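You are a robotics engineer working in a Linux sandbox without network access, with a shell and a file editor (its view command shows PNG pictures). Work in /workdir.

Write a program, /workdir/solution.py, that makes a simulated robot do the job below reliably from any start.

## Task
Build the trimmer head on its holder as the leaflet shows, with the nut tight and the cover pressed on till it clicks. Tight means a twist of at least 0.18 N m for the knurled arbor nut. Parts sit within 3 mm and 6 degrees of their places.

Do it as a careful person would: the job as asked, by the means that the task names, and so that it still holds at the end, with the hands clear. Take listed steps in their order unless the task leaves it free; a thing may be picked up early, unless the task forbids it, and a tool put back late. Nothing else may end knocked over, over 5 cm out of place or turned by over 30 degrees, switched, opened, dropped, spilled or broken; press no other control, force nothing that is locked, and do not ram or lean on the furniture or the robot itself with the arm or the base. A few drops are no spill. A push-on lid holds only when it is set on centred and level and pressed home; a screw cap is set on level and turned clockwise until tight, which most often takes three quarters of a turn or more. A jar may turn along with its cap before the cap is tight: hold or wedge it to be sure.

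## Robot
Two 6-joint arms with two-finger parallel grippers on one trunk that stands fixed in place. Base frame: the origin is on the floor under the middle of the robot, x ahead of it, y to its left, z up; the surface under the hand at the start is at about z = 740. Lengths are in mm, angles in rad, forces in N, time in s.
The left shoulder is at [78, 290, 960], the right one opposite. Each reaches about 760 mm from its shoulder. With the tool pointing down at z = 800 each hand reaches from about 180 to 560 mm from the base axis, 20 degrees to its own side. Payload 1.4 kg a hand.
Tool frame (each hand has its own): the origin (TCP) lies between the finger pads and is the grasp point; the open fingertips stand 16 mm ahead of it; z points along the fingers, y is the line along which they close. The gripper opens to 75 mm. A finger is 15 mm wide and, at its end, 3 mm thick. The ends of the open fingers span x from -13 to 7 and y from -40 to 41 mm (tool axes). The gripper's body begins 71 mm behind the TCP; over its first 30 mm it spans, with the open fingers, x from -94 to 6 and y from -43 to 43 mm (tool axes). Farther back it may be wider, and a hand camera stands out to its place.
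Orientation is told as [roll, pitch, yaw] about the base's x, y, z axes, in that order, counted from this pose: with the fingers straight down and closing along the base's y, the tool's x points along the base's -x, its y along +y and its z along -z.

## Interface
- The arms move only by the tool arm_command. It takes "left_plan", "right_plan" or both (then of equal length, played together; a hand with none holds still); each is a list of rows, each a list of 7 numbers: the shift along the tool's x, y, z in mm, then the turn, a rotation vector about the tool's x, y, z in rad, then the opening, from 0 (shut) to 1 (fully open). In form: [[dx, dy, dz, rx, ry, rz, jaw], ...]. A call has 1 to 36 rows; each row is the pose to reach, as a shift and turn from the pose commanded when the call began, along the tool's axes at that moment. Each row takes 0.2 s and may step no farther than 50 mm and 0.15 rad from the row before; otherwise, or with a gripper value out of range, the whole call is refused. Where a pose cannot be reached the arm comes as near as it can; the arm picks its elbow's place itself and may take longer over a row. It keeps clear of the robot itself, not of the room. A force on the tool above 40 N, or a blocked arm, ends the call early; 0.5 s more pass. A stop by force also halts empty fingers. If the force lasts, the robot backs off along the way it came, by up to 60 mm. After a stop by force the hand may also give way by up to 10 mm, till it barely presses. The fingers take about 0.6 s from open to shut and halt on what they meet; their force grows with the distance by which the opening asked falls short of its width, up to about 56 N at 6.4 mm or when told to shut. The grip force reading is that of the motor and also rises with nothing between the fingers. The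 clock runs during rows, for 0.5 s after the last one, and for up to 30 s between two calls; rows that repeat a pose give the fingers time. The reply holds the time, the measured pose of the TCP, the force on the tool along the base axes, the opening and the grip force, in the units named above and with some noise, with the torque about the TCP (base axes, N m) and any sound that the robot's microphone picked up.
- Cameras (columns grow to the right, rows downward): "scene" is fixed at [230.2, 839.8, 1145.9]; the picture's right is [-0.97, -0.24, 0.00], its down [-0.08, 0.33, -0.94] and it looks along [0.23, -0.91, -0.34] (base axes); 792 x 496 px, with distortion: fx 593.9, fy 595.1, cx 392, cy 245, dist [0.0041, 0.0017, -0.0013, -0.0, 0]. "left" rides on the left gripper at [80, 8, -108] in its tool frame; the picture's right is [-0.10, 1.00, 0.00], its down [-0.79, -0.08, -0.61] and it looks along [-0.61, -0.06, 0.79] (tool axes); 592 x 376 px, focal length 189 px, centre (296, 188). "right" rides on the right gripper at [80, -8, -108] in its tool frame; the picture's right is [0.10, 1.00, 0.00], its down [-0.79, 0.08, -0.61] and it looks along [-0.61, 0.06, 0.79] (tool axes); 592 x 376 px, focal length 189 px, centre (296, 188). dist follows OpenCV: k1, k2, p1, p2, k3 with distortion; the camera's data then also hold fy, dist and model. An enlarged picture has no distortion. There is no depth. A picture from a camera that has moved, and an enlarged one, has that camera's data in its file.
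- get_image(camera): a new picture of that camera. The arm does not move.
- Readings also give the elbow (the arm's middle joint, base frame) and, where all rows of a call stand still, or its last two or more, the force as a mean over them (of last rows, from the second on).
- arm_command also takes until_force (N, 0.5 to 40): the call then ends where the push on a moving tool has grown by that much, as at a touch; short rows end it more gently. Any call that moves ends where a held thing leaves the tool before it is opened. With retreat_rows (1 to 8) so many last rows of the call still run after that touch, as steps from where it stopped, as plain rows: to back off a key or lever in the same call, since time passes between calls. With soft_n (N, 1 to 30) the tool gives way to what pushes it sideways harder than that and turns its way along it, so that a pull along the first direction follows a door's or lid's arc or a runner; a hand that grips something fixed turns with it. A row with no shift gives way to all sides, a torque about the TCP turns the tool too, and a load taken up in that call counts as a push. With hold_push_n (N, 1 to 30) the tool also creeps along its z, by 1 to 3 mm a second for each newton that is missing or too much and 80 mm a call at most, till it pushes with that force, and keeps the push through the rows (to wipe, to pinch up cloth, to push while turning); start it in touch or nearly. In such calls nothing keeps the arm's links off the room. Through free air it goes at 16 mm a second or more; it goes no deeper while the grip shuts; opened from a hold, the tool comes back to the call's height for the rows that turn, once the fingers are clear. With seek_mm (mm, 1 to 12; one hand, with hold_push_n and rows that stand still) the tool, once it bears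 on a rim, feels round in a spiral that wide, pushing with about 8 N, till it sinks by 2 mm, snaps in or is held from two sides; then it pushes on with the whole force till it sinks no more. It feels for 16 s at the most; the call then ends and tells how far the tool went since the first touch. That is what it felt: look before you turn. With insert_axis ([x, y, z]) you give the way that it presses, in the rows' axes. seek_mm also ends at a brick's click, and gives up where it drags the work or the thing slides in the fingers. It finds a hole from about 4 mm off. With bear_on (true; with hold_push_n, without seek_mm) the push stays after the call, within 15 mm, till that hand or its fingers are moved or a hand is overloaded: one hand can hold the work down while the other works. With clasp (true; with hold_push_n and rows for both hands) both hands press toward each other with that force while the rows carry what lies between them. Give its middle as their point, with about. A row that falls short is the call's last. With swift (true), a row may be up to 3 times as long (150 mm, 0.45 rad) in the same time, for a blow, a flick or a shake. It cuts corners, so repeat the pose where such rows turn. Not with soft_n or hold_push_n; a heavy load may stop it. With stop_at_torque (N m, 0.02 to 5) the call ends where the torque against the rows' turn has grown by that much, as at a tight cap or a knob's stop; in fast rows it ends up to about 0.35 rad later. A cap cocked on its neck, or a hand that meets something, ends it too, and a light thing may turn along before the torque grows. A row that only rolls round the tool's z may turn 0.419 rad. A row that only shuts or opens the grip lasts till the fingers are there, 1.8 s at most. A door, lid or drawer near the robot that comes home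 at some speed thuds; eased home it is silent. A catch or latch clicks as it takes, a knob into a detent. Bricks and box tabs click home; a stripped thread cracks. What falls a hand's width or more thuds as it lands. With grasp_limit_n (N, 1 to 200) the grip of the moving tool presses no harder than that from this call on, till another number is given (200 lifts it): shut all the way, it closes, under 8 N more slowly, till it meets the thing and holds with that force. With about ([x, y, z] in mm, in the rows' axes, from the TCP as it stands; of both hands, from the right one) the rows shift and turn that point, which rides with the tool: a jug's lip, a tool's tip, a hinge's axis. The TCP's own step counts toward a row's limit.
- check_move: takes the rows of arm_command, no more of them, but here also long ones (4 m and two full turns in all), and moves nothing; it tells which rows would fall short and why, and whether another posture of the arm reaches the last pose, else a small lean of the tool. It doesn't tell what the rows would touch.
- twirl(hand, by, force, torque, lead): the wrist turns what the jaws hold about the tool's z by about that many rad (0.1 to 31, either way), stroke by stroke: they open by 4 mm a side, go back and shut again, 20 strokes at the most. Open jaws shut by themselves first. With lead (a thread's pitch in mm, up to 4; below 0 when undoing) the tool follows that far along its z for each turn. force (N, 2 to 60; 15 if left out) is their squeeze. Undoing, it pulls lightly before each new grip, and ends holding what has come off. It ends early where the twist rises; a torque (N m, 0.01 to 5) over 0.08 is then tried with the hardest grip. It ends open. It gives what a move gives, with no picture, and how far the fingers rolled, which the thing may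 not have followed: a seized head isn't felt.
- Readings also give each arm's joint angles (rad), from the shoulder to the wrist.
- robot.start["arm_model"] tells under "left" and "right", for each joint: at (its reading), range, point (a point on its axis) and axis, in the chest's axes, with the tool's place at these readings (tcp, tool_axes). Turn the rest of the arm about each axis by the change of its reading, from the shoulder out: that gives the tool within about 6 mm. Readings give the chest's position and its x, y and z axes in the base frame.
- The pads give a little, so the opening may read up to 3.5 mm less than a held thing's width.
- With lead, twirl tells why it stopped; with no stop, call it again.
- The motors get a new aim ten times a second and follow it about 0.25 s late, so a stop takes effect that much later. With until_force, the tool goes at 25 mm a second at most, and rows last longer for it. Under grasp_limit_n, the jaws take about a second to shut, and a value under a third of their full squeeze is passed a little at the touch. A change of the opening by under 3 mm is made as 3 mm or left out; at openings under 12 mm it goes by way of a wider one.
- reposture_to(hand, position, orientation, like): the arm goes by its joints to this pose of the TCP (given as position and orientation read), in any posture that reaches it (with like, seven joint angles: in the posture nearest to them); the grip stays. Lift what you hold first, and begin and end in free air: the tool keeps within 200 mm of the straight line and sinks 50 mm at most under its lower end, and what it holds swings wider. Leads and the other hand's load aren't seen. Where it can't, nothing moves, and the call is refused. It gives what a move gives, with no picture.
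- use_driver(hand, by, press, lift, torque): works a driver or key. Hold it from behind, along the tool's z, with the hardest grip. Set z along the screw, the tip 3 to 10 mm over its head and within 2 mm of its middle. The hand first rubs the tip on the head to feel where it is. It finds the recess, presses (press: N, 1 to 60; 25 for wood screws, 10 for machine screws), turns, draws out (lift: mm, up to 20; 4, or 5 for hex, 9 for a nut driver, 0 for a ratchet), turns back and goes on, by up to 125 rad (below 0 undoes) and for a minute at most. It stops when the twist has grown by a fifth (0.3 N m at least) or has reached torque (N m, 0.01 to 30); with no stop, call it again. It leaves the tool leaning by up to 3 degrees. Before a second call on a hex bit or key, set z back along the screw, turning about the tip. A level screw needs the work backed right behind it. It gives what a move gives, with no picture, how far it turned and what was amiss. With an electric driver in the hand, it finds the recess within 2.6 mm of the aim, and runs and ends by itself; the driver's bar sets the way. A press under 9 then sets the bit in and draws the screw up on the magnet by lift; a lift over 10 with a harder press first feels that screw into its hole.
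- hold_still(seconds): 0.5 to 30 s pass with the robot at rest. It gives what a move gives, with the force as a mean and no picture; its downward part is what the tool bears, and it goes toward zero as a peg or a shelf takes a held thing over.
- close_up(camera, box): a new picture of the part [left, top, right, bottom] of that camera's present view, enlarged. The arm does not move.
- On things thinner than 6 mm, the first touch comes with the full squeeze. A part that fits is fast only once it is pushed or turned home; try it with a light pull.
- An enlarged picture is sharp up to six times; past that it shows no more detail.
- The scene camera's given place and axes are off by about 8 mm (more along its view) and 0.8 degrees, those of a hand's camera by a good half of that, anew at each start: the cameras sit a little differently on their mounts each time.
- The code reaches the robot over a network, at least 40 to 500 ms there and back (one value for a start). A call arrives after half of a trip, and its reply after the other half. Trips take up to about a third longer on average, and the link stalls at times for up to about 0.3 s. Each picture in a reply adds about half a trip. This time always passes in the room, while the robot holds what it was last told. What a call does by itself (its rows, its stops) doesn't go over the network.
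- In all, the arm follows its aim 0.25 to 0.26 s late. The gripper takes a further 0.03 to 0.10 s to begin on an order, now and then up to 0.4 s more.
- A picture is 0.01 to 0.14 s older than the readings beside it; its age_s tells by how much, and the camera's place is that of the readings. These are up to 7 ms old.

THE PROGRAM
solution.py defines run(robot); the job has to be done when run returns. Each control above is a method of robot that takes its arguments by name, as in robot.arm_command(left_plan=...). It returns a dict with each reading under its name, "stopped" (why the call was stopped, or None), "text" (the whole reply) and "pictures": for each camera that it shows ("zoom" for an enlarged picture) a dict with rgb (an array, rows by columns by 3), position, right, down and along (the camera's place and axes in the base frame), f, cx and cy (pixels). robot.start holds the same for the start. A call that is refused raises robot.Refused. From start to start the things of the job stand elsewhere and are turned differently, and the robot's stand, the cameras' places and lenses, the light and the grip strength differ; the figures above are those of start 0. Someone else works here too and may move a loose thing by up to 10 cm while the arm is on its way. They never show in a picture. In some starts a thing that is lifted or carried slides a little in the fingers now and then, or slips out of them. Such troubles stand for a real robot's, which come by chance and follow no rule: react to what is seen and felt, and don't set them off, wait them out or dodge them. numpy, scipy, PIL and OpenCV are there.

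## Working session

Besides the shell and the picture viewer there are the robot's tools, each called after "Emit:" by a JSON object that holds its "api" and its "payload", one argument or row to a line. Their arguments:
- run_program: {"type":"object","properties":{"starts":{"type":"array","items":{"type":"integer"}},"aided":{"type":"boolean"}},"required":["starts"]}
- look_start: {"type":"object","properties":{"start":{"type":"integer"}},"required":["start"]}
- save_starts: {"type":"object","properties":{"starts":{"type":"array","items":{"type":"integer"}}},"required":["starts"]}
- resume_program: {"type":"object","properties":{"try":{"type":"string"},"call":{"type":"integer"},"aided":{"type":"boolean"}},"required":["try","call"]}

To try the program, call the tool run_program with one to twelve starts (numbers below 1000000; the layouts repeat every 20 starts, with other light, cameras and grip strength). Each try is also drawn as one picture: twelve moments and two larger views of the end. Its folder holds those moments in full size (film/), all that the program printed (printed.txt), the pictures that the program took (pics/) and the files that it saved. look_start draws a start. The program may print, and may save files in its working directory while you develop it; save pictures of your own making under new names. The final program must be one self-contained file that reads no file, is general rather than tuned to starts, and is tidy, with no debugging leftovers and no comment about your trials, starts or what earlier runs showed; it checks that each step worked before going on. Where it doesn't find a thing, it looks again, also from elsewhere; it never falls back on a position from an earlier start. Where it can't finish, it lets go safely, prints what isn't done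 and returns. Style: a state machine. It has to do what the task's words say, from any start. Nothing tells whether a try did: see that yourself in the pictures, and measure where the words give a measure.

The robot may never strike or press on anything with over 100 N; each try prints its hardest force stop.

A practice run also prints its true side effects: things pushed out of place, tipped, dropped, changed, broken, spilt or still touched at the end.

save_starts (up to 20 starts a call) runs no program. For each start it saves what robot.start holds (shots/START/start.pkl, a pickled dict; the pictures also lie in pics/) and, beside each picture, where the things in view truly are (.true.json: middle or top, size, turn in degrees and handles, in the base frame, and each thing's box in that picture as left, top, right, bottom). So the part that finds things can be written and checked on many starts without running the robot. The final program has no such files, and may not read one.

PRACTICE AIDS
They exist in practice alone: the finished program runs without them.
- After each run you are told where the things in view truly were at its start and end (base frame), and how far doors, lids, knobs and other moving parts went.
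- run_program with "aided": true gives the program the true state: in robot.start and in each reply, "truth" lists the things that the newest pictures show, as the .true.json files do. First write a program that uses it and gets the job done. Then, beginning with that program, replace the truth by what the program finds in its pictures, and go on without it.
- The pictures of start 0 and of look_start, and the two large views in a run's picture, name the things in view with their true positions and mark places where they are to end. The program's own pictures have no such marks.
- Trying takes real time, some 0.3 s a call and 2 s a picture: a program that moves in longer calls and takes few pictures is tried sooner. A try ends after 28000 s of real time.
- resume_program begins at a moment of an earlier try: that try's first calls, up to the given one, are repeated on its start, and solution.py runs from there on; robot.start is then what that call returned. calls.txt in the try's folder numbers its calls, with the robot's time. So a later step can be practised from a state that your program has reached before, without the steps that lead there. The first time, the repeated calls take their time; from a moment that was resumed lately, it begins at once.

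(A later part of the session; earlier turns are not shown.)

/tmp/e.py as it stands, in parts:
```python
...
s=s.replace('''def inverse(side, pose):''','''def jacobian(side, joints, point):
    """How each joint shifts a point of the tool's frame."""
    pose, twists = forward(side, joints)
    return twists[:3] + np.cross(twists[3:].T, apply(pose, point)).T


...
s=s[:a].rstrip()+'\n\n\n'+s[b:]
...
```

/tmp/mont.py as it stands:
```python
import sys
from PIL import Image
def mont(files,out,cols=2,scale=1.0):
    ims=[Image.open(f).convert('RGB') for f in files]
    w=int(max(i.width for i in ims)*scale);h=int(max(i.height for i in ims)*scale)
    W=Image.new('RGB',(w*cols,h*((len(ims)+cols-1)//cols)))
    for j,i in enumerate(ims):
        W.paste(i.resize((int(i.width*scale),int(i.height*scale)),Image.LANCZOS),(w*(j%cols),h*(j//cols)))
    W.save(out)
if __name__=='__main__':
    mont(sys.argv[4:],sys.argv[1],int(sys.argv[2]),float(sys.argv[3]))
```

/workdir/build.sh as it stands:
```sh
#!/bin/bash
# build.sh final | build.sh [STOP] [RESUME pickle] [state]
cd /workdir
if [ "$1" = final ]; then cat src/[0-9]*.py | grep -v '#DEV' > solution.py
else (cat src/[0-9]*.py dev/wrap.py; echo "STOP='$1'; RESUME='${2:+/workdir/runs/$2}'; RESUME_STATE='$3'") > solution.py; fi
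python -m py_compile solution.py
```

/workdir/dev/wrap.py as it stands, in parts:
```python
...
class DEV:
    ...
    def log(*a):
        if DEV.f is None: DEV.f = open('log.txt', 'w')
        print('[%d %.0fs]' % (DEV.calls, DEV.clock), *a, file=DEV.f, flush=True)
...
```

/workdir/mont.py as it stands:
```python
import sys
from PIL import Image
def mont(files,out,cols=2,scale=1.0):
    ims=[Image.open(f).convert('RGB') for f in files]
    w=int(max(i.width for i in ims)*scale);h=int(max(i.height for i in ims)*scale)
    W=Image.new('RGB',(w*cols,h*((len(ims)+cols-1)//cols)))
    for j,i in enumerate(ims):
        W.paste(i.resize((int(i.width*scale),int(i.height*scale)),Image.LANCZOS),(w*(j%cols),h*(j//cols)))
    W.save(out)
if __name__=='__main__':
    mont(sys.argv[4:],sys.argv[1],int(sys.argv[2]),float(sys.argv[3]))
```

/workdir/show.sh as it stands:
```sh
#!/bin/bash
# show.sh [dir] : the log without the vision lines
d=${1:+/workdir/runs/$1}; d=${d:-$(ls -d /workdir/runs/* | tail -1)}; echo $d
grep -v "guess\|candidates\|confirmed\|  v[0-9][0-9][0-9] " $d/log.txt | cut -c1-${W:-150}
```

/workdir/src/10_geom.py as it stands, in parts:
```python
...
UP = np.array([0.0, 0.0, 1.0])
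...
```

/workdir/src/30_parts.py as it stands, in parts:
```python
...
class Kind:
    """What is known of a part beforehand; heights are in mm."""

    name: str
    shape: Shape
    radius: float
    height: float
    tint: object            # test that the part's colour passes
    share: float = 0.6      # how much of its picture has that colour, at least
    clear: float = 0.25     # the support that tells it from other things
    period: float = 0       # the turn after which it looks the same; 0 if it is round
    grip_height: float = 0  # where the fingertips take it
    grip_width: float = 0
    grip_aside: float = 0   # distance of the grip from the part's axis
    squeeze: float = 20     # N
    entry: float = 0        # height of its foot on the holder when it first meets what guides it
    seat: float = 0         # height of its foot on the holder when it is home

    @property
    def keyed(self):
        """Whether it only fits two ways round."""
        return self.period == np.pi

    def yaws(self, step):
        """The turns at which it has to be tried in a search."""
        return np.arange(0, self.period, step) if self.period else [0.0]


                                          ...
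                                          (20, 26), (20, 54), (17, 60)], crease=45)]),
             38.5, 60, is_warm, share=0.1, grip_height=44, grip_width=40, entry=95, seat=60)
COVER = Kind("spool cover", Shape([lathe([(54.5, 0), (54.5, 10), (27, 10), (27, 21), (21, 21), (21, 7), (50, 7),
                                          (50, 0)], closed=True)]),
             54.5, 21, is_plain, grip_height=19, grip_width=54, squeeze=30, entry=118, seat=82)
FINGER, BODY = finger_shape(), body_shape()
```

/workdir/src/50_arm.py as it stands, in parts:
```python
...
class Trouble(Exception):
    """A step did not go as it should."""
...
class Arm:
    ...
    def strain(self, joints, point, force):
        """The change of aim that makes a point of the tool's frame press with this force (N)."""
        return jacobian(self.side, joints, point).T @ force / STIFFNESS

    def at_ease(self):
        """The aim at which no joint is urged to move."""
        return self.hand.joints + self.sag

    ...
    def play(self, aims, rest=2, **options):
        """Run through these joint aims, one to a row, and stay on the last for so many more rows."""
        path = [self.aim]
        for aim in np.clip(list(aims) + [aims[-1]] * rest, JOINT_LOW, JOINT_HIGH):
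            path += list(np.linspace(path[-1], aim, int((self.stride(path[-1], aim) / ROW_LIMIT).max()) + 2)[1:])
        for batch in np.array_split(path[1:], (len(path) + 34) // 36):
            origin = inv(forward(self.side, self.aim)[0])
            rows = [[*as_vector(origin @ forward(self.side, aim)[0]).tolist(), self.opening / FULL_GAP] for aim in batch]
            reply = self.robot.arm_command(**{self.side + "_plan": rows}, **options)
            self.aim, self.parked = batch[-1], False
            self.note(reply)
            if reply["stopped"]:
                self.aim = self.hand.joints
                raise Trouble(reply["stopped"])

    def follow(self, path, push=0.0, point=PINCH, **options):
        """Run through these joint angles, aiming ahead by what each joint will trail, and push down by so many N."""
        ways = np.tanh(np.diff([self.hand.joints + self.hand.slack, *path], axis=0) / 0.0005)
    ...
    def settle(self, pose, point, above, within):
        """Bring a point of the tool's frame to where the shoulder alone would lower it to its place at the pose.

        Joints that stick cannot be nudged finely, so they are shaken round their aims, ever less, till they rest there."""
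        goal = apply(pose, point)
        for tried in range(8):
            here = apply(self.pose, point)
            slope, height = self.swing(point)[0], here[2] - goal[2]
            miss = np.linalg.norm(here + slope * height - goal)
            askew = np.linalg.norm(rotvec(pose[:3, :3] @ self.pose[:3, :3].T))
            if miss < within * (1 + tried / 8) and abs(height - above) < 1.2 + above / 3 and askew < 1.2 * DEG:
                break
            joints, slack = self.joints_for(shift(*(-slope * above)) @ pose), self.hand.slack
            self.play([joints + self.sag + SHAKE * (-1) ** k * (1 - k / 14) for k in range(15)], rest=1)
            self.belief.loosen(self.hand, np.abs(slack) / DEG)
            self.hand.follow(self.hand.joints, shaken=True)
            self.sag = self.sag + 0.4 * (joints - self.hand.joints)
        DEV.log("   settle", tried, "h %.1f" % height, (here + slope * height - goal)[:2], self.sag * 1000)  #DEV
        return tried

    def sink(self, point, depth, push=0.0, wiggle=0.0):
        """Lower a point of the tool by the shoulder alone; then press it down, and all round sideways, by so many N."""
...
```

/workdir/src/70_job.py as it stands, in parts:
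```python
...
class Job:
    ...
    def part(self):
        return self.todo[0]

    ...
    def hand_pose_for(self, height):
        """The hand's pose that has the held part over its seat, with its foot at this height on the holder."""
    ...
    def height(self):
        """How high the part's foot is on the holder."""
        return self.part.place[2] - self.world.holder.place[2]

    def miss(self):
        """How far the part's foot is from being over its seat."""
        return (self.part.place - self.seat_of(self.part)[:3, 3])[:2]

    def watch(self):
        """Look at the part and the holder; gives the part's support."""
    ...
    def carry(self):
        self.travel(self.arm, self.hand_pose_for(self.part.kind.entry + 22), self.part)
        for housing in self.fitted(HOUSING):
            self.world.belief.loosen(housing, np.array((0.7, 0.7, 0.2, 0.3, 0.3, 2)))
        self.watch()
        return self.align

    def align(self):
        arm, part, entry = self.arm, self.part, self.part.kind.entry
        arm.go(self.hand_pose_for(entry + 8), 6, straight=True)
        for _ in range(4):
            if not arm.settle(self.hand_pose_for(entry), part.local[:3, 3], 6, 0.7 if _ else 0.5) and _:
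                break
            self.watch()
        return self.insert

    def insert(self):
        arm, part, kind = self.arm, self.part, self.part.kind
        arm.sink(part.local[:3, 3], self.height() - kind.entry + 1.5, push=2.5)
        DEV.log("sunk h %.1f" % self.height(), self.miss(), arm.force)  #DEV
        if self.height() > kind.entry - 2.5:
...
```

```bash
cd /workdir; cut -c1-170 runs/024_start3/log.txt
```

```text
[382 0s] == find:spring
[382 0s] == approach:spring
[382 0s] plan spool spring right [ 1.7 24.  34.   0.   0.  30. ]
[386 739s]     guess spool spring yaw 138 support 0.28 evidence 133.9 tint 1.00 [453.05 -35.2  738.18]
[386 739s]     guess spool spring yaw 90 support 0.29 evidence 138.4 tint 1.00 [456.26 -33.19 738.23]
[386 739s]     guess spool spring yaw -140 support 0.30 evidence 154.5 tint 1.00 [454.3  -34.03 738.18]
[386 739s]     guess spool spring yaw -49 support 0.32 evidence 150.8 tint 1.00 [449.99 -37.21 737.87]
[386 739s]     guess spool spring yaw -94 support 0.30 evidence 141.2 tint 1.00 [452.3  -35.28 738.12]
[386 739s]   v066 confirmed r:spri 100
[388 739s]   v067  r:spri 27 | s:spri 33,f 40
[388 739s] plan spool spring right [ 1.7 24.  34.   0.   0.  30. ]
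[391 743s]   v068  r:spri 25 | s:spri 37,f 58
[391 743s] == take:spring
[393 749s]    settle 1 h -1.2 [-0.6  0.4] [-0.44 -0.84 -0.07 -0.53  0.48  0.33]
[393 749s] grip error [-1.1  0.1 -1.2 -0.1  0.2  0.1] [-1.5 -1.5  1.1]
[395 752s] gap 20.8 [-1.09 -0.47  0.15]
[398 754s]   v069  r:spri 32 | s:spri 37
[398 754s] in hand [ 1.1  0.3 -0.9  0.3 -1.  -0.1] 20.8
[398 754s] == carry:spring
[404 759s]   v070  r:hold 53,hous 39,spri 44 | r:hous 40,spri 36 | s:hold 52,hous 52,spri 38
[404 759s] watch h 101.2 [ 0.16 -1.8 ] [-0.  -0.2 -0.3] [ 0.52 -0.07  1.03]
[404 759s] == align:spring
[407 769s]    settle 2 h 2.8 [-0.42 -0.32] [-0.36 -3.62  0.85 -3.8   0.73  0.57]
[410 769s]   v071  r:hold 52,hous 39,spri 36 | r:hous 39,spri 30 | s:hold 49,hous 53,spri 39
[410 769s] watch h 79.8 [0.04 0.58] [-0.2  0.   0.2] [-2.1 -1.9  0. ]
[411 774s]    settle 1 h 3.5 [0.69 0.07] [-0.41 -4.86 -0.71 -1.33  0.15  1.25]
[414 774s]   v072  r:hold 52,hous 38,spri 35 | r:hous 38,spri 30 | s:hold 51,hous 52,spri 43
[414 774s] watch h 81.4 [1.86 0.22] [-0.2 -0.1 -0. ] [-1.3  0.3 -1.2]
[415 778s]    settle 1 h 4.7 [0.24 0.61] [-0.72 -6.41  0.37 -1.44 -0.05  0.82]
[418 778s]   v073  r:hold 52,hous 39,spri 38 | r:hous 37,spri 31 | s:hold 51,hous 52,spri 42
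[418 778s] watch h 83.0 [1.11 1.36] [-0.3  0.1  0. ] [-0.7 -1.2 -0.3]
[420 787s]    settle 2 h 6.6 [-0.71 -0.05] [-0.88 -6.49  1.24 -4.65 -1.25  0.33]
[423 787s]   v074  r:hold 53,hous 39,spri 40 | r:hous 38,spri 32 | s:hold 51,hous 52,spri 46
[423 787s] watch h 84.4 [1.05 0.69] [-0.1  0.  -0. ] [-1.8 -2.1 -0.4]
[423 787s] == insert:spring
[424 791s] sunk h 76.7 [-1.25 -0.78] [-3.09 -1.66  1.84]
[425 796s] wiggled h 71.3 [-0.58 -0.46] [0.49 0.36 0.21]
[428 796s]   v075  r:hold 53,hous 40,spri 31 | r:hous 41,spri 28 | s:hold 50,hous 51,spri 47
[428 796s] watch h 72.2 [ 0.27 -0.25] [-0.3 -0.1  0.1] [0.49 0.36 0.21]
[428 796s] == release:spring
[433 800s]   v076  r:hold 53,hous 41,spri 43 | r:hous 37,spri 34 | s:hold 51,hous 51,spri 38
[433 800s] watch h 71.4 [-0.63 -0.45] [  0.3  -0.2 -27.7] [-0.53 -0.33 -1.39]
[433 800s] == find:spool
[433 800s] == approach:spool
[433 800s] plan wound spool right [ 1.5  0.  34.   0.   0.  30. ]
[437 807s]     guess wound spool yaw -0 support 0.57 evidence 165.2 tint 0.14 [ 475.17 -283.49  738.35]
[437 807s]   v077 confirmed r:spoo 100
[439 807s]   v078  r:spoo 55 | s:spoo 59,f 68,f 42
[439 807s] plan wound spool right [ 1.5  0.  34.   0.   0.  30. ]
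[442 810s]   v079  r:spoo 56 | s:spoo 60,f 73,f 64
[442 810s] == take:spool
[445 820s]    settle 2 h 0.6 [-0.51  0.38] [-0.98 -4.18 -0.61 -1.46  0.56 -0.57]
[445 820s] grip error [-0.3  0.4  0.6  0.  -0.2  0. ] [-0.8 -0.1  0. ]
[447 823s] gap 39.3 [-0.03  0.29  0.23]
[450 825s]   v080  r:spoo 52 | s:spoo 61
[450 825s] in hand [-0.   0.3  0.  -0.   0.4 -0.1] 39.3
[450 825s] == carry:spool
[454 830s]   v081  r:hold 47,hous 45,spoo 54 | s:hold 54,hous 46,spoo 56
[454 830s] watch h 111.2 [-5.76  1.5 ] [-0.5  0.9  0.7] [-4.59 -2.45 -1.92]
[454 830s] == align:spool
[454 830s] cpu 7 [('holder', [551.0, 7.4, 737.2], 1), ('cup', [551.0, 7.0, 775.1], -19), ('housing', [551.3, 7.8, 788.2], -86), ('nut', [551.4, 7.7, 792.2], 0), ('eyelet'
```

```bash
cd /workdir; ls runs/024_start3/pics | grep png | tail -8; python mont.py /tmp/m.png 2 1 $(ls runs/024_start3/pics/*.png | tail -4); echo ok
```

```text
495_zoom.png
496_zoom.png
498_zoom.png
499_zoom.png
506_zoom.png
507_zoom.png
510_zoom.png
511_zoom.png
ok
```

View /tmp/m.png

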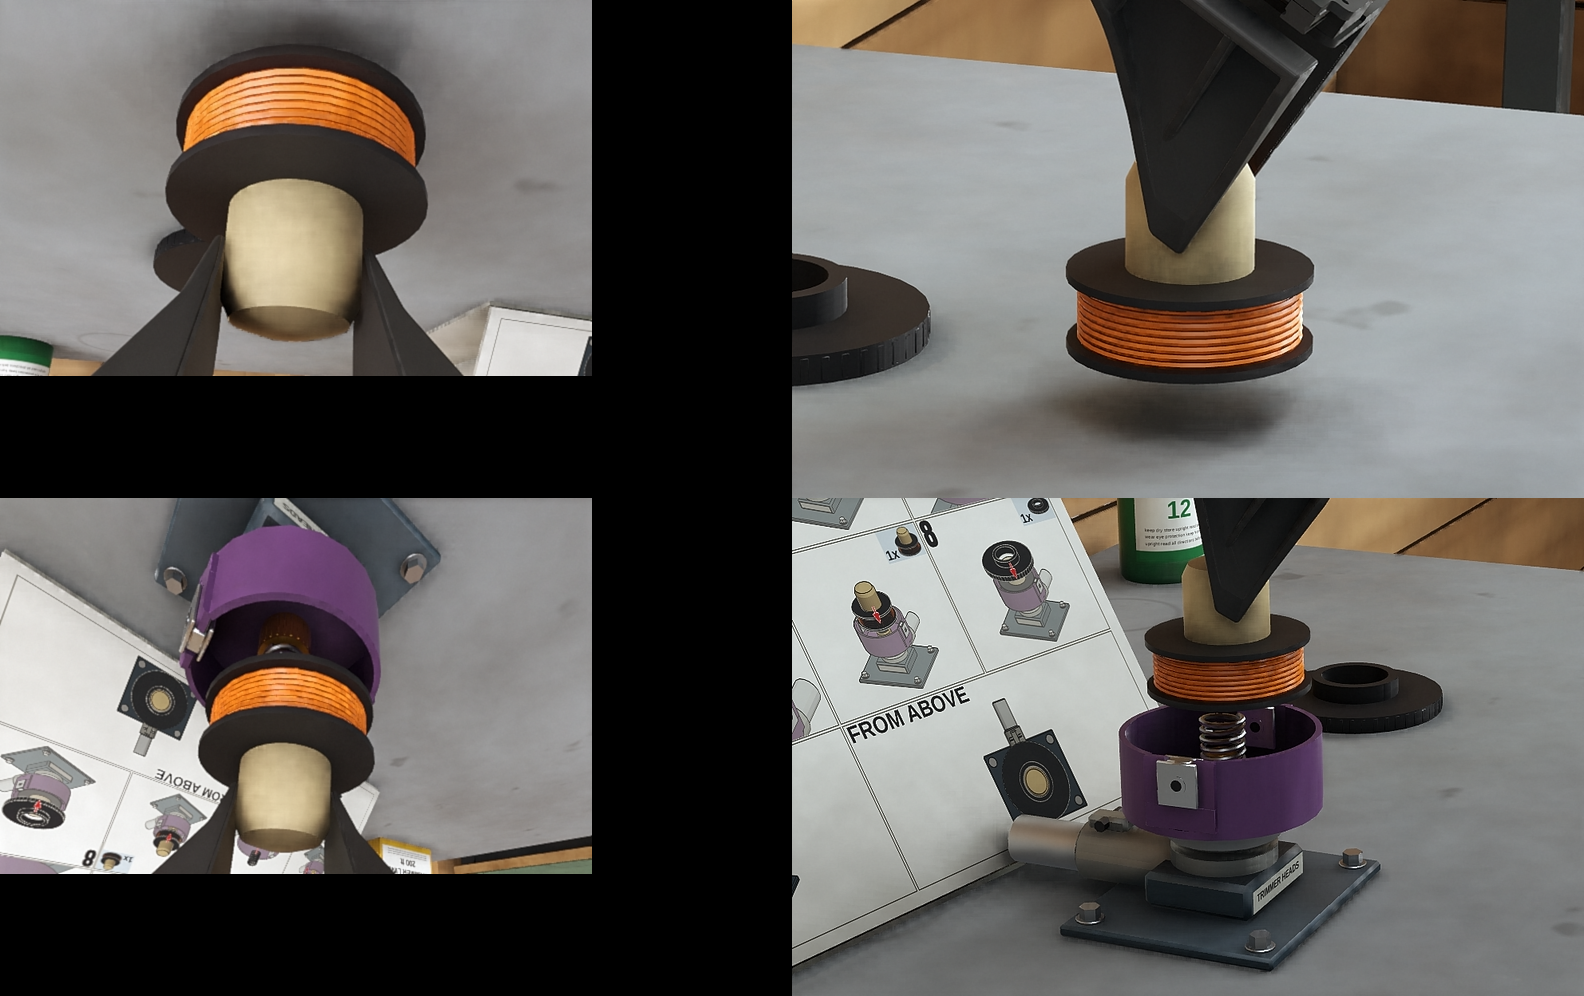

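```bash
cd /workdir; sed -i 's/entry=95, seat=60/entry=95, seat=55/' src/30_parts.py; ./build.sh align:cover 024_start3/s454.pkl
```

```text
(no output)
```

Emit:
{"api": "resume_program", "payload": {
  "try": "024_start3",
  "call": 454
}}

```text
start 3: the program ran to its end; ended at 959 s after 49 calls; force stops 0; side effects: none; picture: runs/025_start3/film.png
truly, at the start (base frame, mm): guard cup middle [376.0, 86.0, 746.0], turned -98.0 degrees; spool housing middle [492.0, 307.0, 759.0], turned -92.0 degrees; line eyelet middle [481.0, 178.0, 751.0], turned -99.0 degrees; line eyelet middle [589.0, 141.0, 751.0], turned -68.0 degrees; spool spring middle [451.0, -39.0, 752.0], turned -123.0 degrees; wound spool middle [465.0, -288.0, 771.0], turned -110.0 degrees; knurled arbor nut middle [391.0, -112.0, 751.0], turned -121.0 degrees; spool cover middle [613.0, -312.0, 750.0], turned -62.0 degrees
truly, at the end (base frame, mm): guard cup middle [550.0, 0.0, 784.0], turned -115.0 degrees; spool housing middle [550.0, 0.0, 810.0], turned -88.0 degrees; line eyelet middle [551.0, -45.0, 818.0], turned -87.0 degrees; line eyelet middle [548.0, 45.0, 818.0], turned -88.0 degrees; spool spring middle [448.0, -40.0, 752.0], turned -121.0 degrees; wound spool middle [465.0, -288.0, 771.0], turned -110.0 degrees; knurled arbor nut middle [550.0, 0.0, 806.0], turned -102.0 degrees; spool cover middle [613.0, -312.0, 750.0], turned -62.0 degrees; leaflet middle [773.0, 47.0, 873.0], turned -100.0 degrees
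    raise ValueError(
        f"Number of samples, {num}, must be non-negative."
    )
ValueError: Number of samples, -49, must be non-negative.
```

```bash
cd /workdir; cut -c1-170 runs/025_start3/log.txt
```

```text
[454 0s] == align:spool
[463 862s]    settle 7 h -128.3 [-72.35 -40.94] [  -43.86   604.56 -1772.09   580.23   -40.86  -134.78]
[465 862s]   v082  r:spoo 0 | s:hold 54,hous 55,spoo 0
[467 862s]   v083  r:spoo 0 | s:hold 54,hous 55,spoo 0
[467 862s] watch h -35.0 [-150.59  -87.41] [-12.7  22.9   0. ] [-1.5 -0.9  1.4]
[475 894s]    settle 7 h -130.4 [-75.11 -47.57] [  -48.8    651.03 -3437.27   662.93     9.34  -149.82]
[477 894s]   v084  r:spoo 0 | s:hold 54,hous 54,spoo 1
[479 894s]   v085  r:spoo 0 | s:hold 54,hous 54,spoo 1
[479 894s] watch h -35.5 [-152.13  -92.79] [-14.6  23.9   0.2] [ 2.4  2.4 10.1]
[487 926s]    settle 7 h -130.8 [-74.87 -48.95] [  -54.59   665.97 -5051.63   676.31    36.57  -154.51]
[489 926s]   v086  r:spoo 0 | s:hold 53,hous 54,spoo 1
[491 926s]   v087  r:spoo 0 | s:hold 53,hous 54,spoo 1
[491 926s] watch h -35.7 [-152.35  -94.13] [-15.   24.3   0.2] [ 2.8  3.4 13.4]
[499 958s]    settle 7 h -130.9 [-74.54 -49.52] [  -58.08   671.42 -6654.12   674.18    58.09  -158.9 ]
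[501 958s]   v088  r:spoo 0 | s:hold 54,hous 55,spoo 1
[503 958s]   v089  r:spoo 0 | s:hold 54,hous 55,spoo 1
[503 958s] watch h -35.9 [-152.58  -94.68] [-15.2  24.5   0. ] [ 0.1  3.6 14.6]
[503 958s] == insert:spool
[503 958s] Traceback (most recent call last):
  File "solution.py", line 1501, in run
    job.run(getattr(job, RESUME_STATE or name))
    ~~~~~~~^^^^^^^^^^^^^^^^^^^^^^^^^^^^^^^^^^^^
  File "solution.py", line 1432, in run
    state = state()
  File "solution.py", line 1337, in insert
    arm.sink(part.local[:3, 3], self.height() - kind.entry + 1.5, push=2.5)
    ~~~~~~~~^^^^^^^^^^^^^^^^^^^^^^^^^^^^^^^^^^^^^^^^^^^^^^^^^^^^^^^^^^^^^^^
  File "solution.py", line 845, in sink
    aims = [start + shoulder * angle * part for part in np.linspace(0, 1, int(depth / 2.5) + 2)]
                                                        ~~~~~~~~~~~^^^^^^^^^^^^^^^^^^^^^^^^^^^^
    raise ValueError(
        f"Number of samples, {num}, must be non-negative."
    )
ValueError: Number of samples, -49, must be non-negative.

[503 958s] cpu 4 [('holder', [551.0, 7.4, 737.3], 1), ('cup', [551.0, 7.0, 775.2], -19), ('housing', [551.3, 7.8, 788.2], -86), ('nut', [551.4, 7.6, 792.3], 0), ('eyelet'
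```

```bash
cd /workdir/runs; head -5 025_start3/calls.txt | cut -c1-200; echo; paste <(sed -n '380,456p' 024_start3/calls.txt | cut -c1-70) <(sed -n '380,456p' 025_start3/calls.txt | cut -c1-70) | grep -v close_up | head -50; cat 025_start3/printed.txt | head -5
```

```text
1 1.2 s reposture_to
2 2.5 s reposture_to
3 2.6 s close_up
4 2.7 s close_up
5 2.9 s close_up

383 733.6 s arm_command	383 733.6 s arm_command
384 737.8 s arm_command	384 737.8 s arm_command
385 739.2 s arm_command	385 739.2 s arm_command
389 742.7 s arm_command	389 742.7 s arm_command
392 745.2 s arm_command	392 745.2 s arm_command
393 749.0 s arm_command	393 749.0 s arm_command
394 750.5 s arm_command	394 750.5 s arm_command
395 751.9 s arm_command	395 751.9 s arm_command
396 753.5 s arm_command	396 753.5 s arm_command
399 755.6 s arm_command	399 755.6 s arm_command
400 757.5 s arm_command	400 757.2 s arm_command
401 758.9 s arm_command	401 758.6 s arm_command
405 761.4 s arm_command	405 761.1 s arm_command
406 765.4 s arm_command	406 765.1 s arm_command
407 769.2 s arm_command	407 769.0 s arm_command
411 773.9 s arm_command	411 773.7 s arm_command
415 778.5 s arm_command	415 778.3 s arm_command
419 783.0 s arm_command	419 782.8 s arm_command
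420 786.9 s arm_command	420 786.7 s arm_command
424 790.7 s arm_command	424 790.5 s arm_command
425 796.5 s arm_command	425 796.3 s arm_command
429 798.7 s arm_command	429 798.5 s arm_command
430 800.3 s arm_command	430 800.1 s arm_command
434 802.8 s arm_command	434 802.5 s arm_command
435 805.8 s arm_command	435 805.6 s arm_command
436 807.2 s arm_command	436 807.0 s arm_command
440 809.6 s arm_command	440 809.4 s arm_command
443 812.2 s arm_command	443 812.0 s arm_command
444 816.1 s arm_command	444 815.8 s arm_command
445 819.9 s arm_command	445 819.6 s arm_command
446 821.3 s arm_command	446 821.0 s arm_command
447 822.7 s arm_command	447 822.4 s arm_command
448 824.6 s arm_command	448 824.0 s arm_command
451 826.5 s arm_command	451 826.0 s arm_command
452 830.1 s arm_command	452 829.2 s arm_command
	455 831.0 s arm_command
	456 834.8 s arm_command
    raise ValueError(
        f"Number of samples, {num}, must be non-negative."
    )
ValueError: Number of samples, -49, must be non-negative.
```

View /workdir/runs/025_start3/film.png

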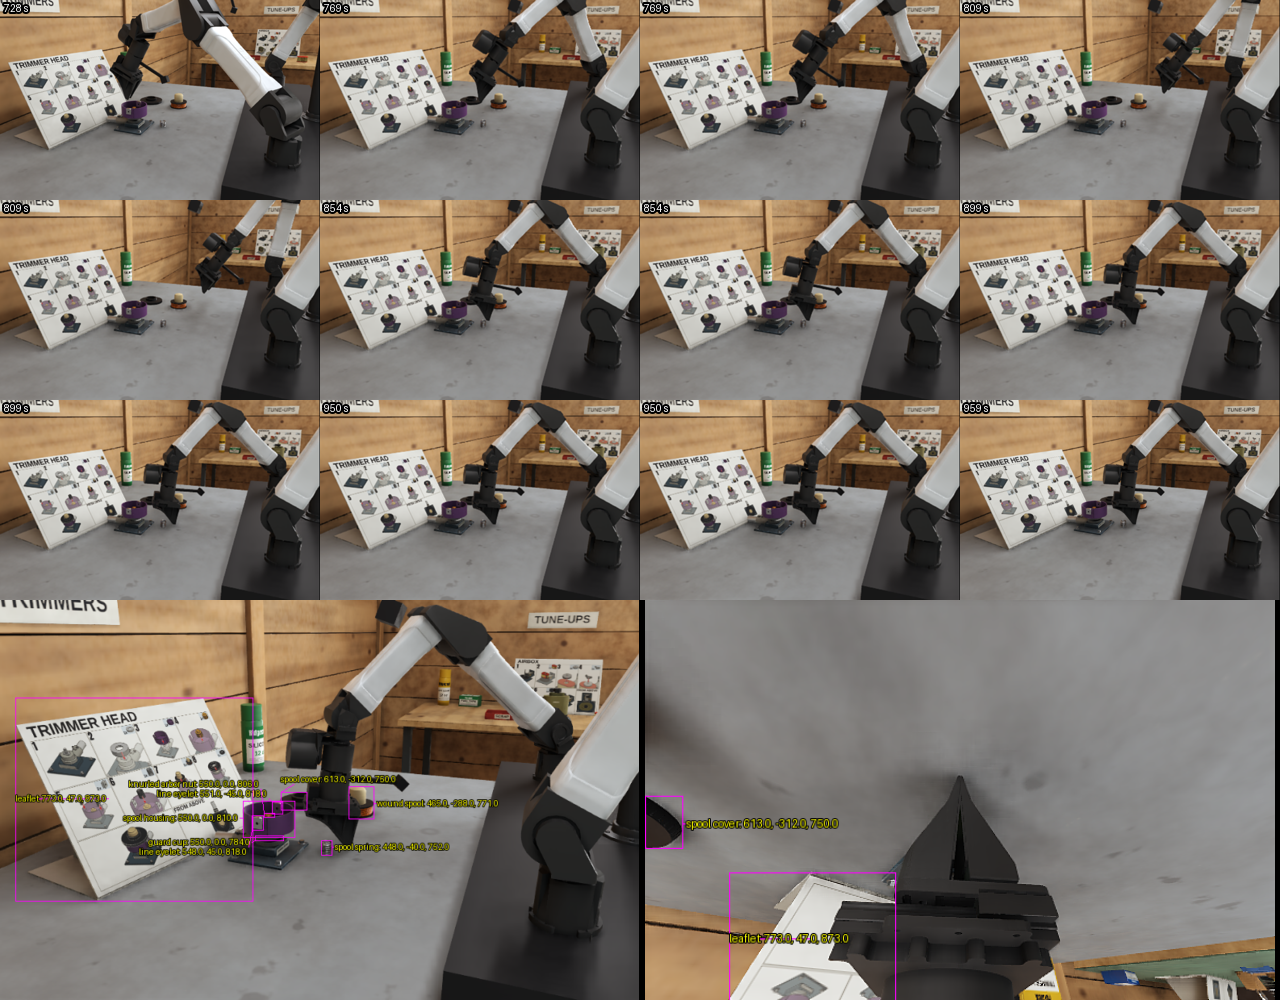

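```bash
cd /workdir; cat > dev/ed.py <<'E'
def sub(f,a,b):
    f='/workdir/src/'+f; s=open(f).read(); assert s.count(a)==1,(f,s.count(a),a); open(f,'w').write(s.replace(a,b))
def between(f,a,b,new):
    f='/workdir/src/'+f; s=open(f).read(); i=s.index(a); j=s.index(b,i) if b else len(s); open(f,'w').write(s[:i]+new+s[j:])
E
PYTHONPATH=dev python - <<'E'
from ed import *
sub('50_arm.py','''                raise Trouble(reply["stopped"])
''','''                raise Trouble(reply["stopped"])
        if rest and np.abs(self.aim - self.hand.joints).max() > 0.25:
            raise Trouble("the arm is not where it was sent")
''')
sub('50_arm.py','self.sag = self.sag + 0.4 * (joints - self.hand.joints)','self.sag = np.clip(self.sag + 0.4 * (joints - self.hand.joints), -0.02, 0.02)')
E
./build.sh align:cover 023_start3/s382.pkl
```

```text
(no output)
```

Emit:
{"api": "resume_program", "payload": {
  "try": "023_start3",
  "call": 382
}}

```text
start 3: the program ran to its end; ended at 893 s after 103 calls; force stops 0; side effects: th cover is still touched; picture: runs/026_start3/film.png
truly, at the start (base frame, mm): guard cup middle [376.0, 86.0, 746.0], turned -98.0 degrees; spool housing middle [492.0, 307.0, 759.0], turned -92.0 degrees; line eyelet middle [481.0, 178.0, 751.0], turned -99.0 degrees; line eyelet middle [589.0, 141.0, 751.0], turned -68.0 degrees; spool spring middle [451.0, -39.0, 752.0], turned -123.0 degrees; wound spool middle [465.0, -288.0, 771.0], turned -110.0 degrees; knurled arbor nut middle [391.0, -112.0, 751.0], turned -121.0 degrees; spool cover middle [613.0, -312.0, 750.0], turned -62.0 degrees
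truly, at the end (base frame, mm): guard cup middle [550.0, 0.0, 784.0], turned -115.0 degrees; spool housing middle [550.0, 0.0, 810.0], turned -88.0 degrees; line eyelet middle [552.0, -45.0, 818.0], turned -88.0 degrees; line eyelet middle [548.0, 45.0, 818.0], turned -88.0 degrees; wound spool middle [551.0, 0.0, 831.0], turned -80.0 degrees; knurled arbor nut middle [550.0, 0.0, 806.0], turned -102.0 degrees; spool cover middle [552.0, -3.0, 893.0], turned -32.0 degrees; leaflet middle [773.0, 47.0, 873.0], turned -100.0 degrees
```

```bash
cd /workdir; ./show.sh
```

```text
/workdir/runs/026_start3
[382 0s] == find:spring
[382 0s] == approach:spring
[382 0s] plan spool spring right [ 1.7 24.  34.   0.   0.  30. ]
[388 739s] plan spool spring right [ 1.7 24.  34.   0.   0.  30. ]
[391 743s] == take:spring
[394 753s]    settle 2 h -1.0 [0.09 0.29] [-0.09 -2.53  0.53 -1.7   0.08  0.46]
[394 753s] grip error [-0.3  0.  -1.  -0.   0.1  0.2] [ 0.1  1.7 -0.4]
[396 756s] gap 21.0 [0.1  0.38 0.14]
[399 757s] in hand [ 0.2  0.5 -2.1 -2.6 -0.6 -0.4] 20.8
[399 757s] == carry:spring
[405 762s] watch h 102.3 [ 0.2  -1.85] [-0.  -0.9 -0.5] [0.81 0.99 1.31]
[405 762s] == align:spring
[407 769s]    settle 1 h 6.7 [-0.05  0.09] [-0.34 -3.13  2.87 -3.8  -0.21  1.45]
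[410 769s] watch h 84.0 [1.42 0.64] [ 0.3 -0.1  0.1] [-1.4 -0.8  0.5]
[410 769s]    settle 0 h 6.0 [ 0.1  -0.09] [-0.34 -3.13  2.87 -3.8  -0.21  1.45]
[410 769s] == insert:spring
[411 773s] sunk h 72.3 [-1.04 -1.45] [-0.74 -0.2   0.61]
[412 774s] lower h 71.5 [-0.62 -1.  ] [3.86 1.59 2.27]
[413 780s] wiggled h 70.6 [-0.16 -1.4 ] [-0.41 -0.69  1.96]
[416 780s] watch h 71.6 [ 0.72 -0.73] [-0.  -0.1 -0.5] [-0.41 -0.69  1.96]
[416 780s] == release:spring
[421 784s] watch h 71.4 [ 0.38 -0.11] [  0.6  -0.8 -27.1] [-0.21  0.04 -1.74]
[421 784s] == find:spool
[421 784s] == approach:spool
[421 784s] plan wound spool right [ 1.5  0.  34.   0.   0.  30. ]
[427 790s] plan wound spool right [ 1.5  0.  34.   0.   0.  30. ]
[430 793s] == take:spool
[432 799s]    settle 1 h -0.5 [-0.62  0.12] [-0.32 -2.69  0.73 -1.8  -0.11  0.23]
[432 799s] grip error [-0.9  0.1 -0.5  0.1 -0.  -0.1] [-0.9 -0.2  0.3]
[434 802s] gap 39.4 [ 0.1   0.14 -0.12]
[437 804s] in hand [-0.1  0.1 -0.5 -0.1  0.4 -0.1] 39.4
[437 804s] == carry:spool
[441 810s] watch h 112.5 [-4.41 -1.38] [-0.7  1.   0.7] [-3.72 -1.64 -1.5 ]
[441 810s] == align:spool
[446 828s]    settle 4 h 4.1 [-0.12 -0.23] [ -0.76  -9.39  -4.97 -10.14   0.56  -0.38]
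[448 828s] watch h 98.6 [0.24 0.25] [-0.1  0.2  0.1] [-1.3 -0.3 -1. ]
[448 828s]    settle 0 h 3.6 [-0.47 -0.16] [ -0.76  -9.39  -4.97 -10.14   0.56  -0.38]
[448 828s] == insert:spool
[449 832s] sunk h 87.4 [-4.19 -2.81] [-4.2  -1.91 -0.21]
[450 834s] lower h 74.6 [-3.36 -3.15] [ 2.89  1.47 -0.99]
[451 835s] lower h 66.0 [-1.18 -1.38] [1.36 0.68 0.46]
[452 837s] lower h 59.2 [ 0.07 -0.04] [1.67 0.76 2.99]
[453 838s] lower h 59.2 [ 0.52 -0.3 ] [-0.29 -0.17  2.07]
[454 844s] wiggled h 58.6 [ 0.8  -1.22] [-3.5  -1.26  2.71]
[456 844s] watch h 59.6 [ 1.21 -0.38] [-0.1 -0.2 -0.1] [-3.5  -1.26  2.71]
[456 844s] == release:spool
[460 848s] watch h 59.6 [ 1.06 -0.44] [ -0.2   0.2 -28.6] [-0.51 -0.06 -1.61]
[460 848s] == find:cover
[460 848s] == approach:cover
[460 848s] plan spool cover right [ 1.5  0.  34.   0.   0.  30. ]
[465 854s] plan spool cover right [ 1.5  0.  34.   0.   0.  30. ]
[468 857s] == take:cover
[475 882s]    settle 6 h -0.0 [0.13 0.15] [-0.61  0.67 -5.21  2.95 -0.44  0.92]
[475 882s] grip error [ 0.1  0.1 -0.  -0.2 -0.2 -0. ] [-0.7 -0.9 -0.2]
[477 885s] gap 52.9 [-1.53  0.12  0.07]
[480 886s] in hand [-0.4  0.4 -0.5 -0.2  0.4  0.1] 52.9
[480 886s] == carry:cover
[485 893s] watch h 142.2 [ 2.26 -2.49] [-0. -0.  0.] [0.71 0.57 1.07]
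[485 893s] == align:cover
[485 893s] cpu 9 [('holder', [550.8, 7.0, 737.0], 1), ('cup', [550.9, 6.6, 774.9], -19), ('housing', [551.0, 7.3, 788.0], -86), ('nut', [551.2, 7.2, 7
```

```bash
cd /workdir; PYTHONPATH=dev python - <<'E'
from ed import *
sub('30_parts.py','entry=95, seat=55','hover=11, entry=89, seat=59.5')
sub('30_parts.py','entry=118, seat=82','hover=14, entry=107, seat=82')
sub('30_parts.py','''    entry: float = 0 ''','''    hover: float = 6        # how far over the entry it is lined up
    entry: float = 0 ''')
sub('70_job.py','self.part.kind.entry + 22)','self.part.kind.entry + self.part.kind.hover + 16)')
sub('70_job.py','hand_pose_for(entry + 8)','hand_pose_for(entry + part.kind.hover + 2)')
sub('70_job.py','part.local[:3, 3], 6, 0.7','part.local[:3, 3], part.kind.hover, 0.7')
sub('70_job.py','''self.height() - kind.entry + 1.5, push=2.5)
        DEV.log("sunk h %.1f" % self.height(), self.miss(), arm.force)  #DEV
''','''self.height() - kind.entry + 4)
        DEV.log("sunk h %.1f" % self.height(), self.miss(), arm.force)  #DEV
        if self.height() > kind.entry - 2.5:
            arm.sink(part.local[:3, 3], 0, push=2.5)
            DEV.log("pushed h %.1f" % self.height(), self.miss(), arm.force)  #DEV
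''')
sub('70_job.py','''            return self.align
        return self.release
''','''            return self.align
        return self.press if kind is COVER else self.release

    def press(self):
        arm, cover = self.arm, self.part
        arm.heard = ""
        for push in range(4, 33, 4):
            arm.play([arm.at_ease() + arm.strain(arm.hand.joints, cover.local[:3, 3], -push * UP)], rest=4)
            DEV.log("press", push, "h %.1f" % self.height(), self.miss(), arm.force, arm.heard)  #DEV
            if "click" in arm.heard:
                break
        arm.play([arm.at_ease()], rest=3)
        self.watch()
        return self.release
''')
E
./build.sh "" 026_start3/s485.pkl
```

```text
(no output)
```

Emit:
{"api": "resume_program", "payload": {
  "try": "026_start3",
  "call": 485
}}

```text
start 3: the program ran to its end; ended at 891 s after 1 calls; force stops 0; side effects: none; picture: runs/027_start3/film.png
truly, at the start (base frame, mm): guard cup middle [376.0, 86.0, 746.0], turned -98.0 degrees; spool housing middle [492.0, 307.0, 759.0], turned -92.0 degrees; line eyelet middle [481.0, 178.0, 751.0], turned -99.0 degrees; line eyelet middle [589.0, 141.0, 751.0], turned -68.0 degrees; spool spring middle [451.0, -39.0, 752.0], turned -123.0 degrees; wound spool middle [465.0, -288.0, 771.0], turned -110.0 degrees; knurled arbor nut middle [391.0, -112.0, 751.0], turned -121.0 degrees; spool cover middle [613.0, -312.0, 750.0], turned -62.0 degrees
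truly, at the end (base frame, mm): guard cup middle [550.0, 0.0, 784.0], turned -115.0 degrees; spool housing middle [550.0, 0.0, 810.0], turned -88.0 degrees; line eyelet middle [551.0, -45.0, 818.0], turned -87.0 degrees; line eyelet middle [548.0, 45.0, 818.0], turned -88.0 degrees; spool spring middle [550.0, -1.0, 823.0], turned -117.0 degrees; wound spool middle [456.0, -290.0, 771.0], turned -111.0 degrees; knurled arbor nut middle [550.0, 0.0, 806.0], turned -102.0 degrees; spool cover middle [613.0, -312.0, 750.0], turned -62.0 degrees
CRASH ray(path) + self.sag + ways * (TRAIL + PLAY) + strains, **options)
    ~~~~~~~~~^^^^^^^^^^^^^^^^^^^^^^^^^^^^^^^^^^^^^^^^^^^^^^^^^^^^^^^^^^^^^^^^^^^^^^^^
  File "solution.py", line 794, in play
    raise Trouble("the arm is not where it was sent")
<run_path>.Trouble: the arm is not where it was sent
```

```bash
cd /workdir; W=200 ./show.sh
```

```text
/workdir/runs/027_start3
[485 0s] == align:cover
[486 891s] Traceback (most recent call last):
  File "solution.py", line 1519, in run
    job.run(getattr(job, RESUME_STATE or name))
    ~~~~~~~^^^^^^^^^^^^^^^^^^^^^^^^^^^^^^^^^^^^
  File "solution.py", line 1450, in run
    state = state()
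  File "solution.py", line 1331, in align
    arm.go(self.hand_pose_for(entry + part.kind.hover + 2), 6, straight=True)
    ~~~~~~^^^^^^^^^^^^^^^^^^^^^^^^^^^^^^^^^^^^^^^^^^^^^^^^^^^^^^^^^^^^^^^^^^^
  File "solution.py", line 814, in go
    self.follow([along((k + 1) / count) for k in range(count)], **options)
    ~~~~~~~~~~~^^^^^^^^^^^^^^^^^^^^^^^^^^^^^^^^^^^^^^^^^^^^^^^^^^^^^^^^^^^
  File "solution.py", line 800, in follow
    self.play(np.array(path) + self.sag + ways * (TRAIL + PLAY) + strains, **options)
    ~~~~~~~~~^^^^^^^^^^^^^^^^^^^^^^^^^^^^^^^^^^^^^^^^^^^^^^^^^^^^^^^^^^^^^^^^^^^^^^^^
  File "solution.py", line 794, in play
    raise Trouble("the arm is not where it was sent")
<run_path>.Trouble: the arm is not where it was sent

[486 891s] cpu 0 [('holder', [550.8, 7.0, 737.0], 1), ('cup', [550.9, 6.6, 774.9], -19), ('housing', [551.0, 7.3, 788.0], -86), ('nut', [551.2, 7.2, 792.0], 0), ('eyelet', [553.7, -37.1, 804.1], -86),
```

```bash
cd /workdir/runs; paste <(sed -n '428,460p' 026_start3/calls.txt | cut -c1-70) <(sed -n '428,460p' 027_start3/calls.txt | cut -c1-70) | grep -v close_up | head -14; cd ..; ./build.sh "" 023_start3/s382.pkl
```

```text
428 792.7 s arm_command	428 792.7 s arm_command
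431 795.1 s arm_command	431 795.1 s arm_command
432 799.0 s arm_command	432 799.0 s arm_command
433 800.4 s arm_command	433 800.6 s arm_command
434 801.8 s arm_command	434 802.0 s arm_command
435 803.7 s arm_command	435 803.7 s arm_command
438 806.4 s arm_command	438 805.6 s arm_command
439 810.0 s arm_command	439 806.8 s arm_command
442 811.9 s arm_command	442 808.8 s arm_command
443 816.8 s arm_command	443 812.6 s arm_command
444 820.6 s arm_command	444 816.4 s arm_command
445 824.4 s arm_command	445 820.2 s arm_command
446 828.3 s arm_command	446 824.0 s arm_command
449 831.6 s arm_command	449 827.4 s arm_command
```

Emit:
{"api": "resume_program", "payload": {
  "try": "023_start3",
  "call": 382
}}

```text
start 3: the program ran to its end; ended at 964 s after 145 calls; force stops 0; side effects: th cover is still touched; picture: runs/028_start3/film.png
truly, at the start (base frame, mm): guard cup middle [376.0, 86.0, 746.0], turned -98.0 degrees; spool housing middle [492.0, 307.0, 759.0], turned -92.0 degrees; line eyelet middle [481.0, 178.0, 751.0], turned -99.0 degrees; line eyelet middle [589.0, 141.0, 751.0], turned -68.0 degrees; spool spring middle [451.0, -39.0, 752.0], turned -123.0 degrees; wound spool middle [465.0, -288.0, 771.0], turned -110.0 degrees; knurled arbor nut middle [391.0, -112.0, 751.0], turned -121.0 degrees; spool cover middle [613.0, -312.0, 750.0], turned -62.0 degrees
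truly, at the end (base frame, mm): guard cup middle [550.0, 0.0, 784.0], turned -115.0 degrees; spool housing middle [550.0, 0.0, 810.0], turned -88.0 degrees; line eyelet middle [551.0, -45.0, 818.0], turned -88.0 degrees; line eyelet middle [548.0, 45.0, 818.0], turned -88.0 degrees; wound spool middle [550.0, 0.0, 831.0], turned -80.0 degrees; knurled arbor nut middle [550.0, 0.0, 806.0], turned -102.0 degrees; spool cover middle [550.0, 0.0, 833.0], turned -33.0 degrees; leaflet middle [773.0, 47.0, 873.0], turned -100.0 degrees
CRASH nd.joints, cover.local[:3, 3], -push * UP)], rest=4)
    ~~~~~~~~^^^^^^^^^^^^^^^^^^^^^^^^^^^^^^^^^^^^^^^^^^^^^^^^^^^^^^^^^^^^^^^^^^^^^^^^^^^^^^^^^^^^^^^
  File "solution.py", line 794, in play
    raise Trouble("the arm is not where it was sent")
<run_path>.Trouble: the arm is not where it was sent
```

```bash
cd /workdir; W=200 ./show.sh | grep -v "plan\|==\|grip err"
```

```text
/workdir/runs/028_start3
[394 753s]    settle 2 h -1.0 [-0.    0.34] [-0.7  -3.16  1.03 -2.33 -0.34 -0.15]
[396 755s] gap 20.8 [-0.59 -0.23  0.03]
[399 757s] in hand [ 0.9  0.7 -0.2  0.5 -1.4  0.7] 20.8
[405 762s] watch h 102.9 [ 0.07 -2.76] [ 0.1  0.2 -0.3] [0.38 0.08 1.14]
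[407 769s]    settle 1 h 7.1 [ 0.11 -0.21] [-0.3  -2.84  1.95 -3.13  0.43  0.11]
[410 769s] watch h 84.3 [1.53 1.47] [-0.4 -0.1  0.1] [ 1.2  0.8 -0.2]
[411 773s]    settle 1 h 3.2 [-0.05 -0.23] [-0.25 -4.81  1.94 -3.39  0.38  0.42]
[414 773s] watch h 81.2 [ 1.07 -0.28] [-0.2  0.1 -0. ] [-0.3  0.6 -0.8]
[415 778s]    settle 1 h 5.6 [ 0.74 -0.15] [ 0.26 -5.96  3.49 -3.9   1.03  1.11]
[418 778s] watch h 83.6 [1.97 0.87] [-0.1 -0.1  0.1] [ 1.6  1.4 -0.4]
[420 786s]    settle 2 h 7.4 [-0.63 -0.13] [ 0.51 -3.96 -1.11 -1.83  0.61  1.06]
[423 786s] watch h 85.5 [ 1.63 -0.03] [-0.2 -0.1  0.1] [-1.4 -1.  -0.1]
[424 790s] sunk h 78.0 [ 0.48 -1.  ] [-2.35 -1.21  0.4 ]
[425 793s] pushed h 77.2 [-0.49 -1.88] [-0.12 -0.08  1.7 ]
[426 799s] wiggled h 70.2 [ 0.62 -1.65] [-1.13  0.1   1.76]
[429 799s] watch h 70.8 [ 0.66 -0.67] [-0.8  0.3  0. ] [-1.13  0.1   1.76]
[434 803s] watch h 71.0 [ 0.31 -0.56] [ -0.2  -0.8 -29.8] [-1.11 -0.53 -1.51]
[446 822s]    settle 2 h -0.3 [0.44 0.5 ] [-0.46 -3.53 -0.55 -1.26  0.8   0.59]
[448 825s] gap 39.3 [-0.58  0.14  0.03]
[451 826s] in hand [-0.1 -0.  -0.2 -0.1  0.4 -0. ] 39.3
[455 832s] watch h 111.1 [-5.41  0.46] [-0.6  0.9  0.5] [-3.58 -1.99 -2.25]
[460 849s]    settle 4 h 9.0 [-0.13 -0.47] [  0.01  -8.9   -2.64 -10.83   0.81   1.55]
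[462 849s] watch h 97.5 [ 2.15 -0.97] [-0.3  0.4 -0.1] [ 1.   0.3 -0.5]
[463 853s]    settle 1 h 9.3 [-0.3   0.54] [-0.51 -9.62 -3.63 -9.97  0.59  1.47]
[465 853s] watch h 98.2 [1.74 1.97] [-0.1  0.1  0.1] [ 1.   1.5 -1.4]
[466 858s]    settle 1 h 9.5 [-0.63 -0.28] [-0.58 -9.81 -5.06 -9.87  0.47  1.11]
[468 858s] watch h 98.7 [1.06 1.15] [-0.   0.2 -0. ] [-2.6 -1.8 -2. ]
[470 866s]    settle 2 h 10.1 [-0.41 -0.65] [-0.42 -8.54 -8.7  -9.28 -0.08  1.39]
[472 866s] watch h 99.0 [1.2 1. ] [-0.1  0.1 -0. ] [-2.4 -0.9 -1.8]
[473 870s] sunk h 86.8 [-0.76 -0.09] [-2.74 -1.46 -1.08]
[474 872s] pushed h 79.4 [-4.05 -2.8 ] [-2.29 -1.32 -1.04]
[475 874s] lower h 71.0 [-1.41 -0.57] [4.18 1.87 0.85]
[476 876s] lower h 58.9 [-1.29 -0.69] [0.6  0.47 0.71]
[478 876s] watch h 59.6 [-0.9  -0.49] [-0.1  0.1 -0. ] [0.6  0.47 0.71]
[482 880s] watch h 59.6 [-0.77 -0.49] [ -0.2   0.2 -28.8] [-0.49 -0.4  -1.55]
[498 917s]    settle 7 h 0.2 [1.86 0.36] [-0.83 -3.92  4.15  0.93 -0.65  1.35]
[500 920s] gap 52.9 [ 1.49 -0.06  0.14]
[503 922s] in hand [-1.  -0.8 -0.5 -0.2  0.3 -0.6] 52.9
[508 929s] watch h 136.7 [-2.26 -0.73] [-0.1  0.3  0.2] [0.82 0.12 1.03]
[512 942s]    settle 3 h 13.2 [ 0.04 -0.02] [ 0.11 -3.44  1.86 -3.65  0.37  0.62]
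[514 942s] watch h 119.5 [2.08 0.66] [-0.1  0.  -0.2] [ 1.4  0.6 -0.4]
[514 942s]    settle 0 h 12.5 [ 0.05 -0.51] [ 0.11 -3.44  1.86 -3.65  0.37  0.62]
[515 947s] sunk h 107.4 [-0.18 -0.87] [-0.41 -0.46  0.45]
[516 949s] pushed h 99.0 [-2.86 -2.86] [-0.23 -0.33  0.47]
[517 951s] lower h 84.5 [-0.81 -0.08] [4.87 2.91 0.04]
[518 952s] lower h 82.4 [ 0.72 -0.12] [ 0.15 -0.51  5.1 ]
[520 952s] watch h 83.0 [0.6  0.47] [-0.1  0.2  0. ] [ 0.15 -0.51  5.1 ]
[521 954s] press 4 h 82.5 [ 0.09 -0.26] [-0.88 -0.52  3.92] 
[522 956s] press 8 h 81.4 [-0.39 -0.82] [0.37 0.68 6.31] 
[523 957s] press 12 h 80.5 [-0.75 -1.64] [ 0.48  0.38 11.56] 
[524 959s] press 16 h 78.8 [-2.09 -3.21] [ 0.4  -0.2  14.62] 
[525 961s]   reply: ['heard: snap']
[525 961s] press 20 h 76.3 [-3.05 -4.45] [-0.04 -0.98 18.87] heard: snap
[526 962s] press 24 h 73.6 [-4.78 -5.69] [ 0.33  0.07 22.16] heard: snap
[527 964s] Traceback (most recent call last):
  File "solution.py", line 1519, in run
    job.run(getattr(job, RESUME_STATE or name))
    ~~~~~~~^^^^^^^^^^^^^^^^^^^^^^^^^^^^^^^^^^^^
  File "solution.py", line 1450, in run
    state = state()
  File "solution.py", line 1372, in press
    arm.play([arm.at_ease() + arm.strain(arm.hand.joints, cover.local[:3, 3], -push * UP)], rest=4)
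    ~~~~~~~~^^^^^^^^^^^^^^^^^^^^^^^^^^^^^^^^^^^^^^^^^^^^^^^^^^^^^^^^^^^^^^^^^^^^^^^^^^^^^^^^^^^^^^^
  File "solution.py", line 794, in play
    raise Trouble("the arm is not where it was sent")
<run_path>.Trouble: the arm is not where it was sent

[527 964s] cpu 11 [('holder', [550.6, 7.1, 737.3], 1), ('cup', [550.6, 6.6, 775.2], -19), ('housing', [551.0, 7.3, 788.2], -86), ('nut', [551.0, 7.3, 792.3], 0), ('eyelet', [553.5, -37.0, 804.4], -86)
```

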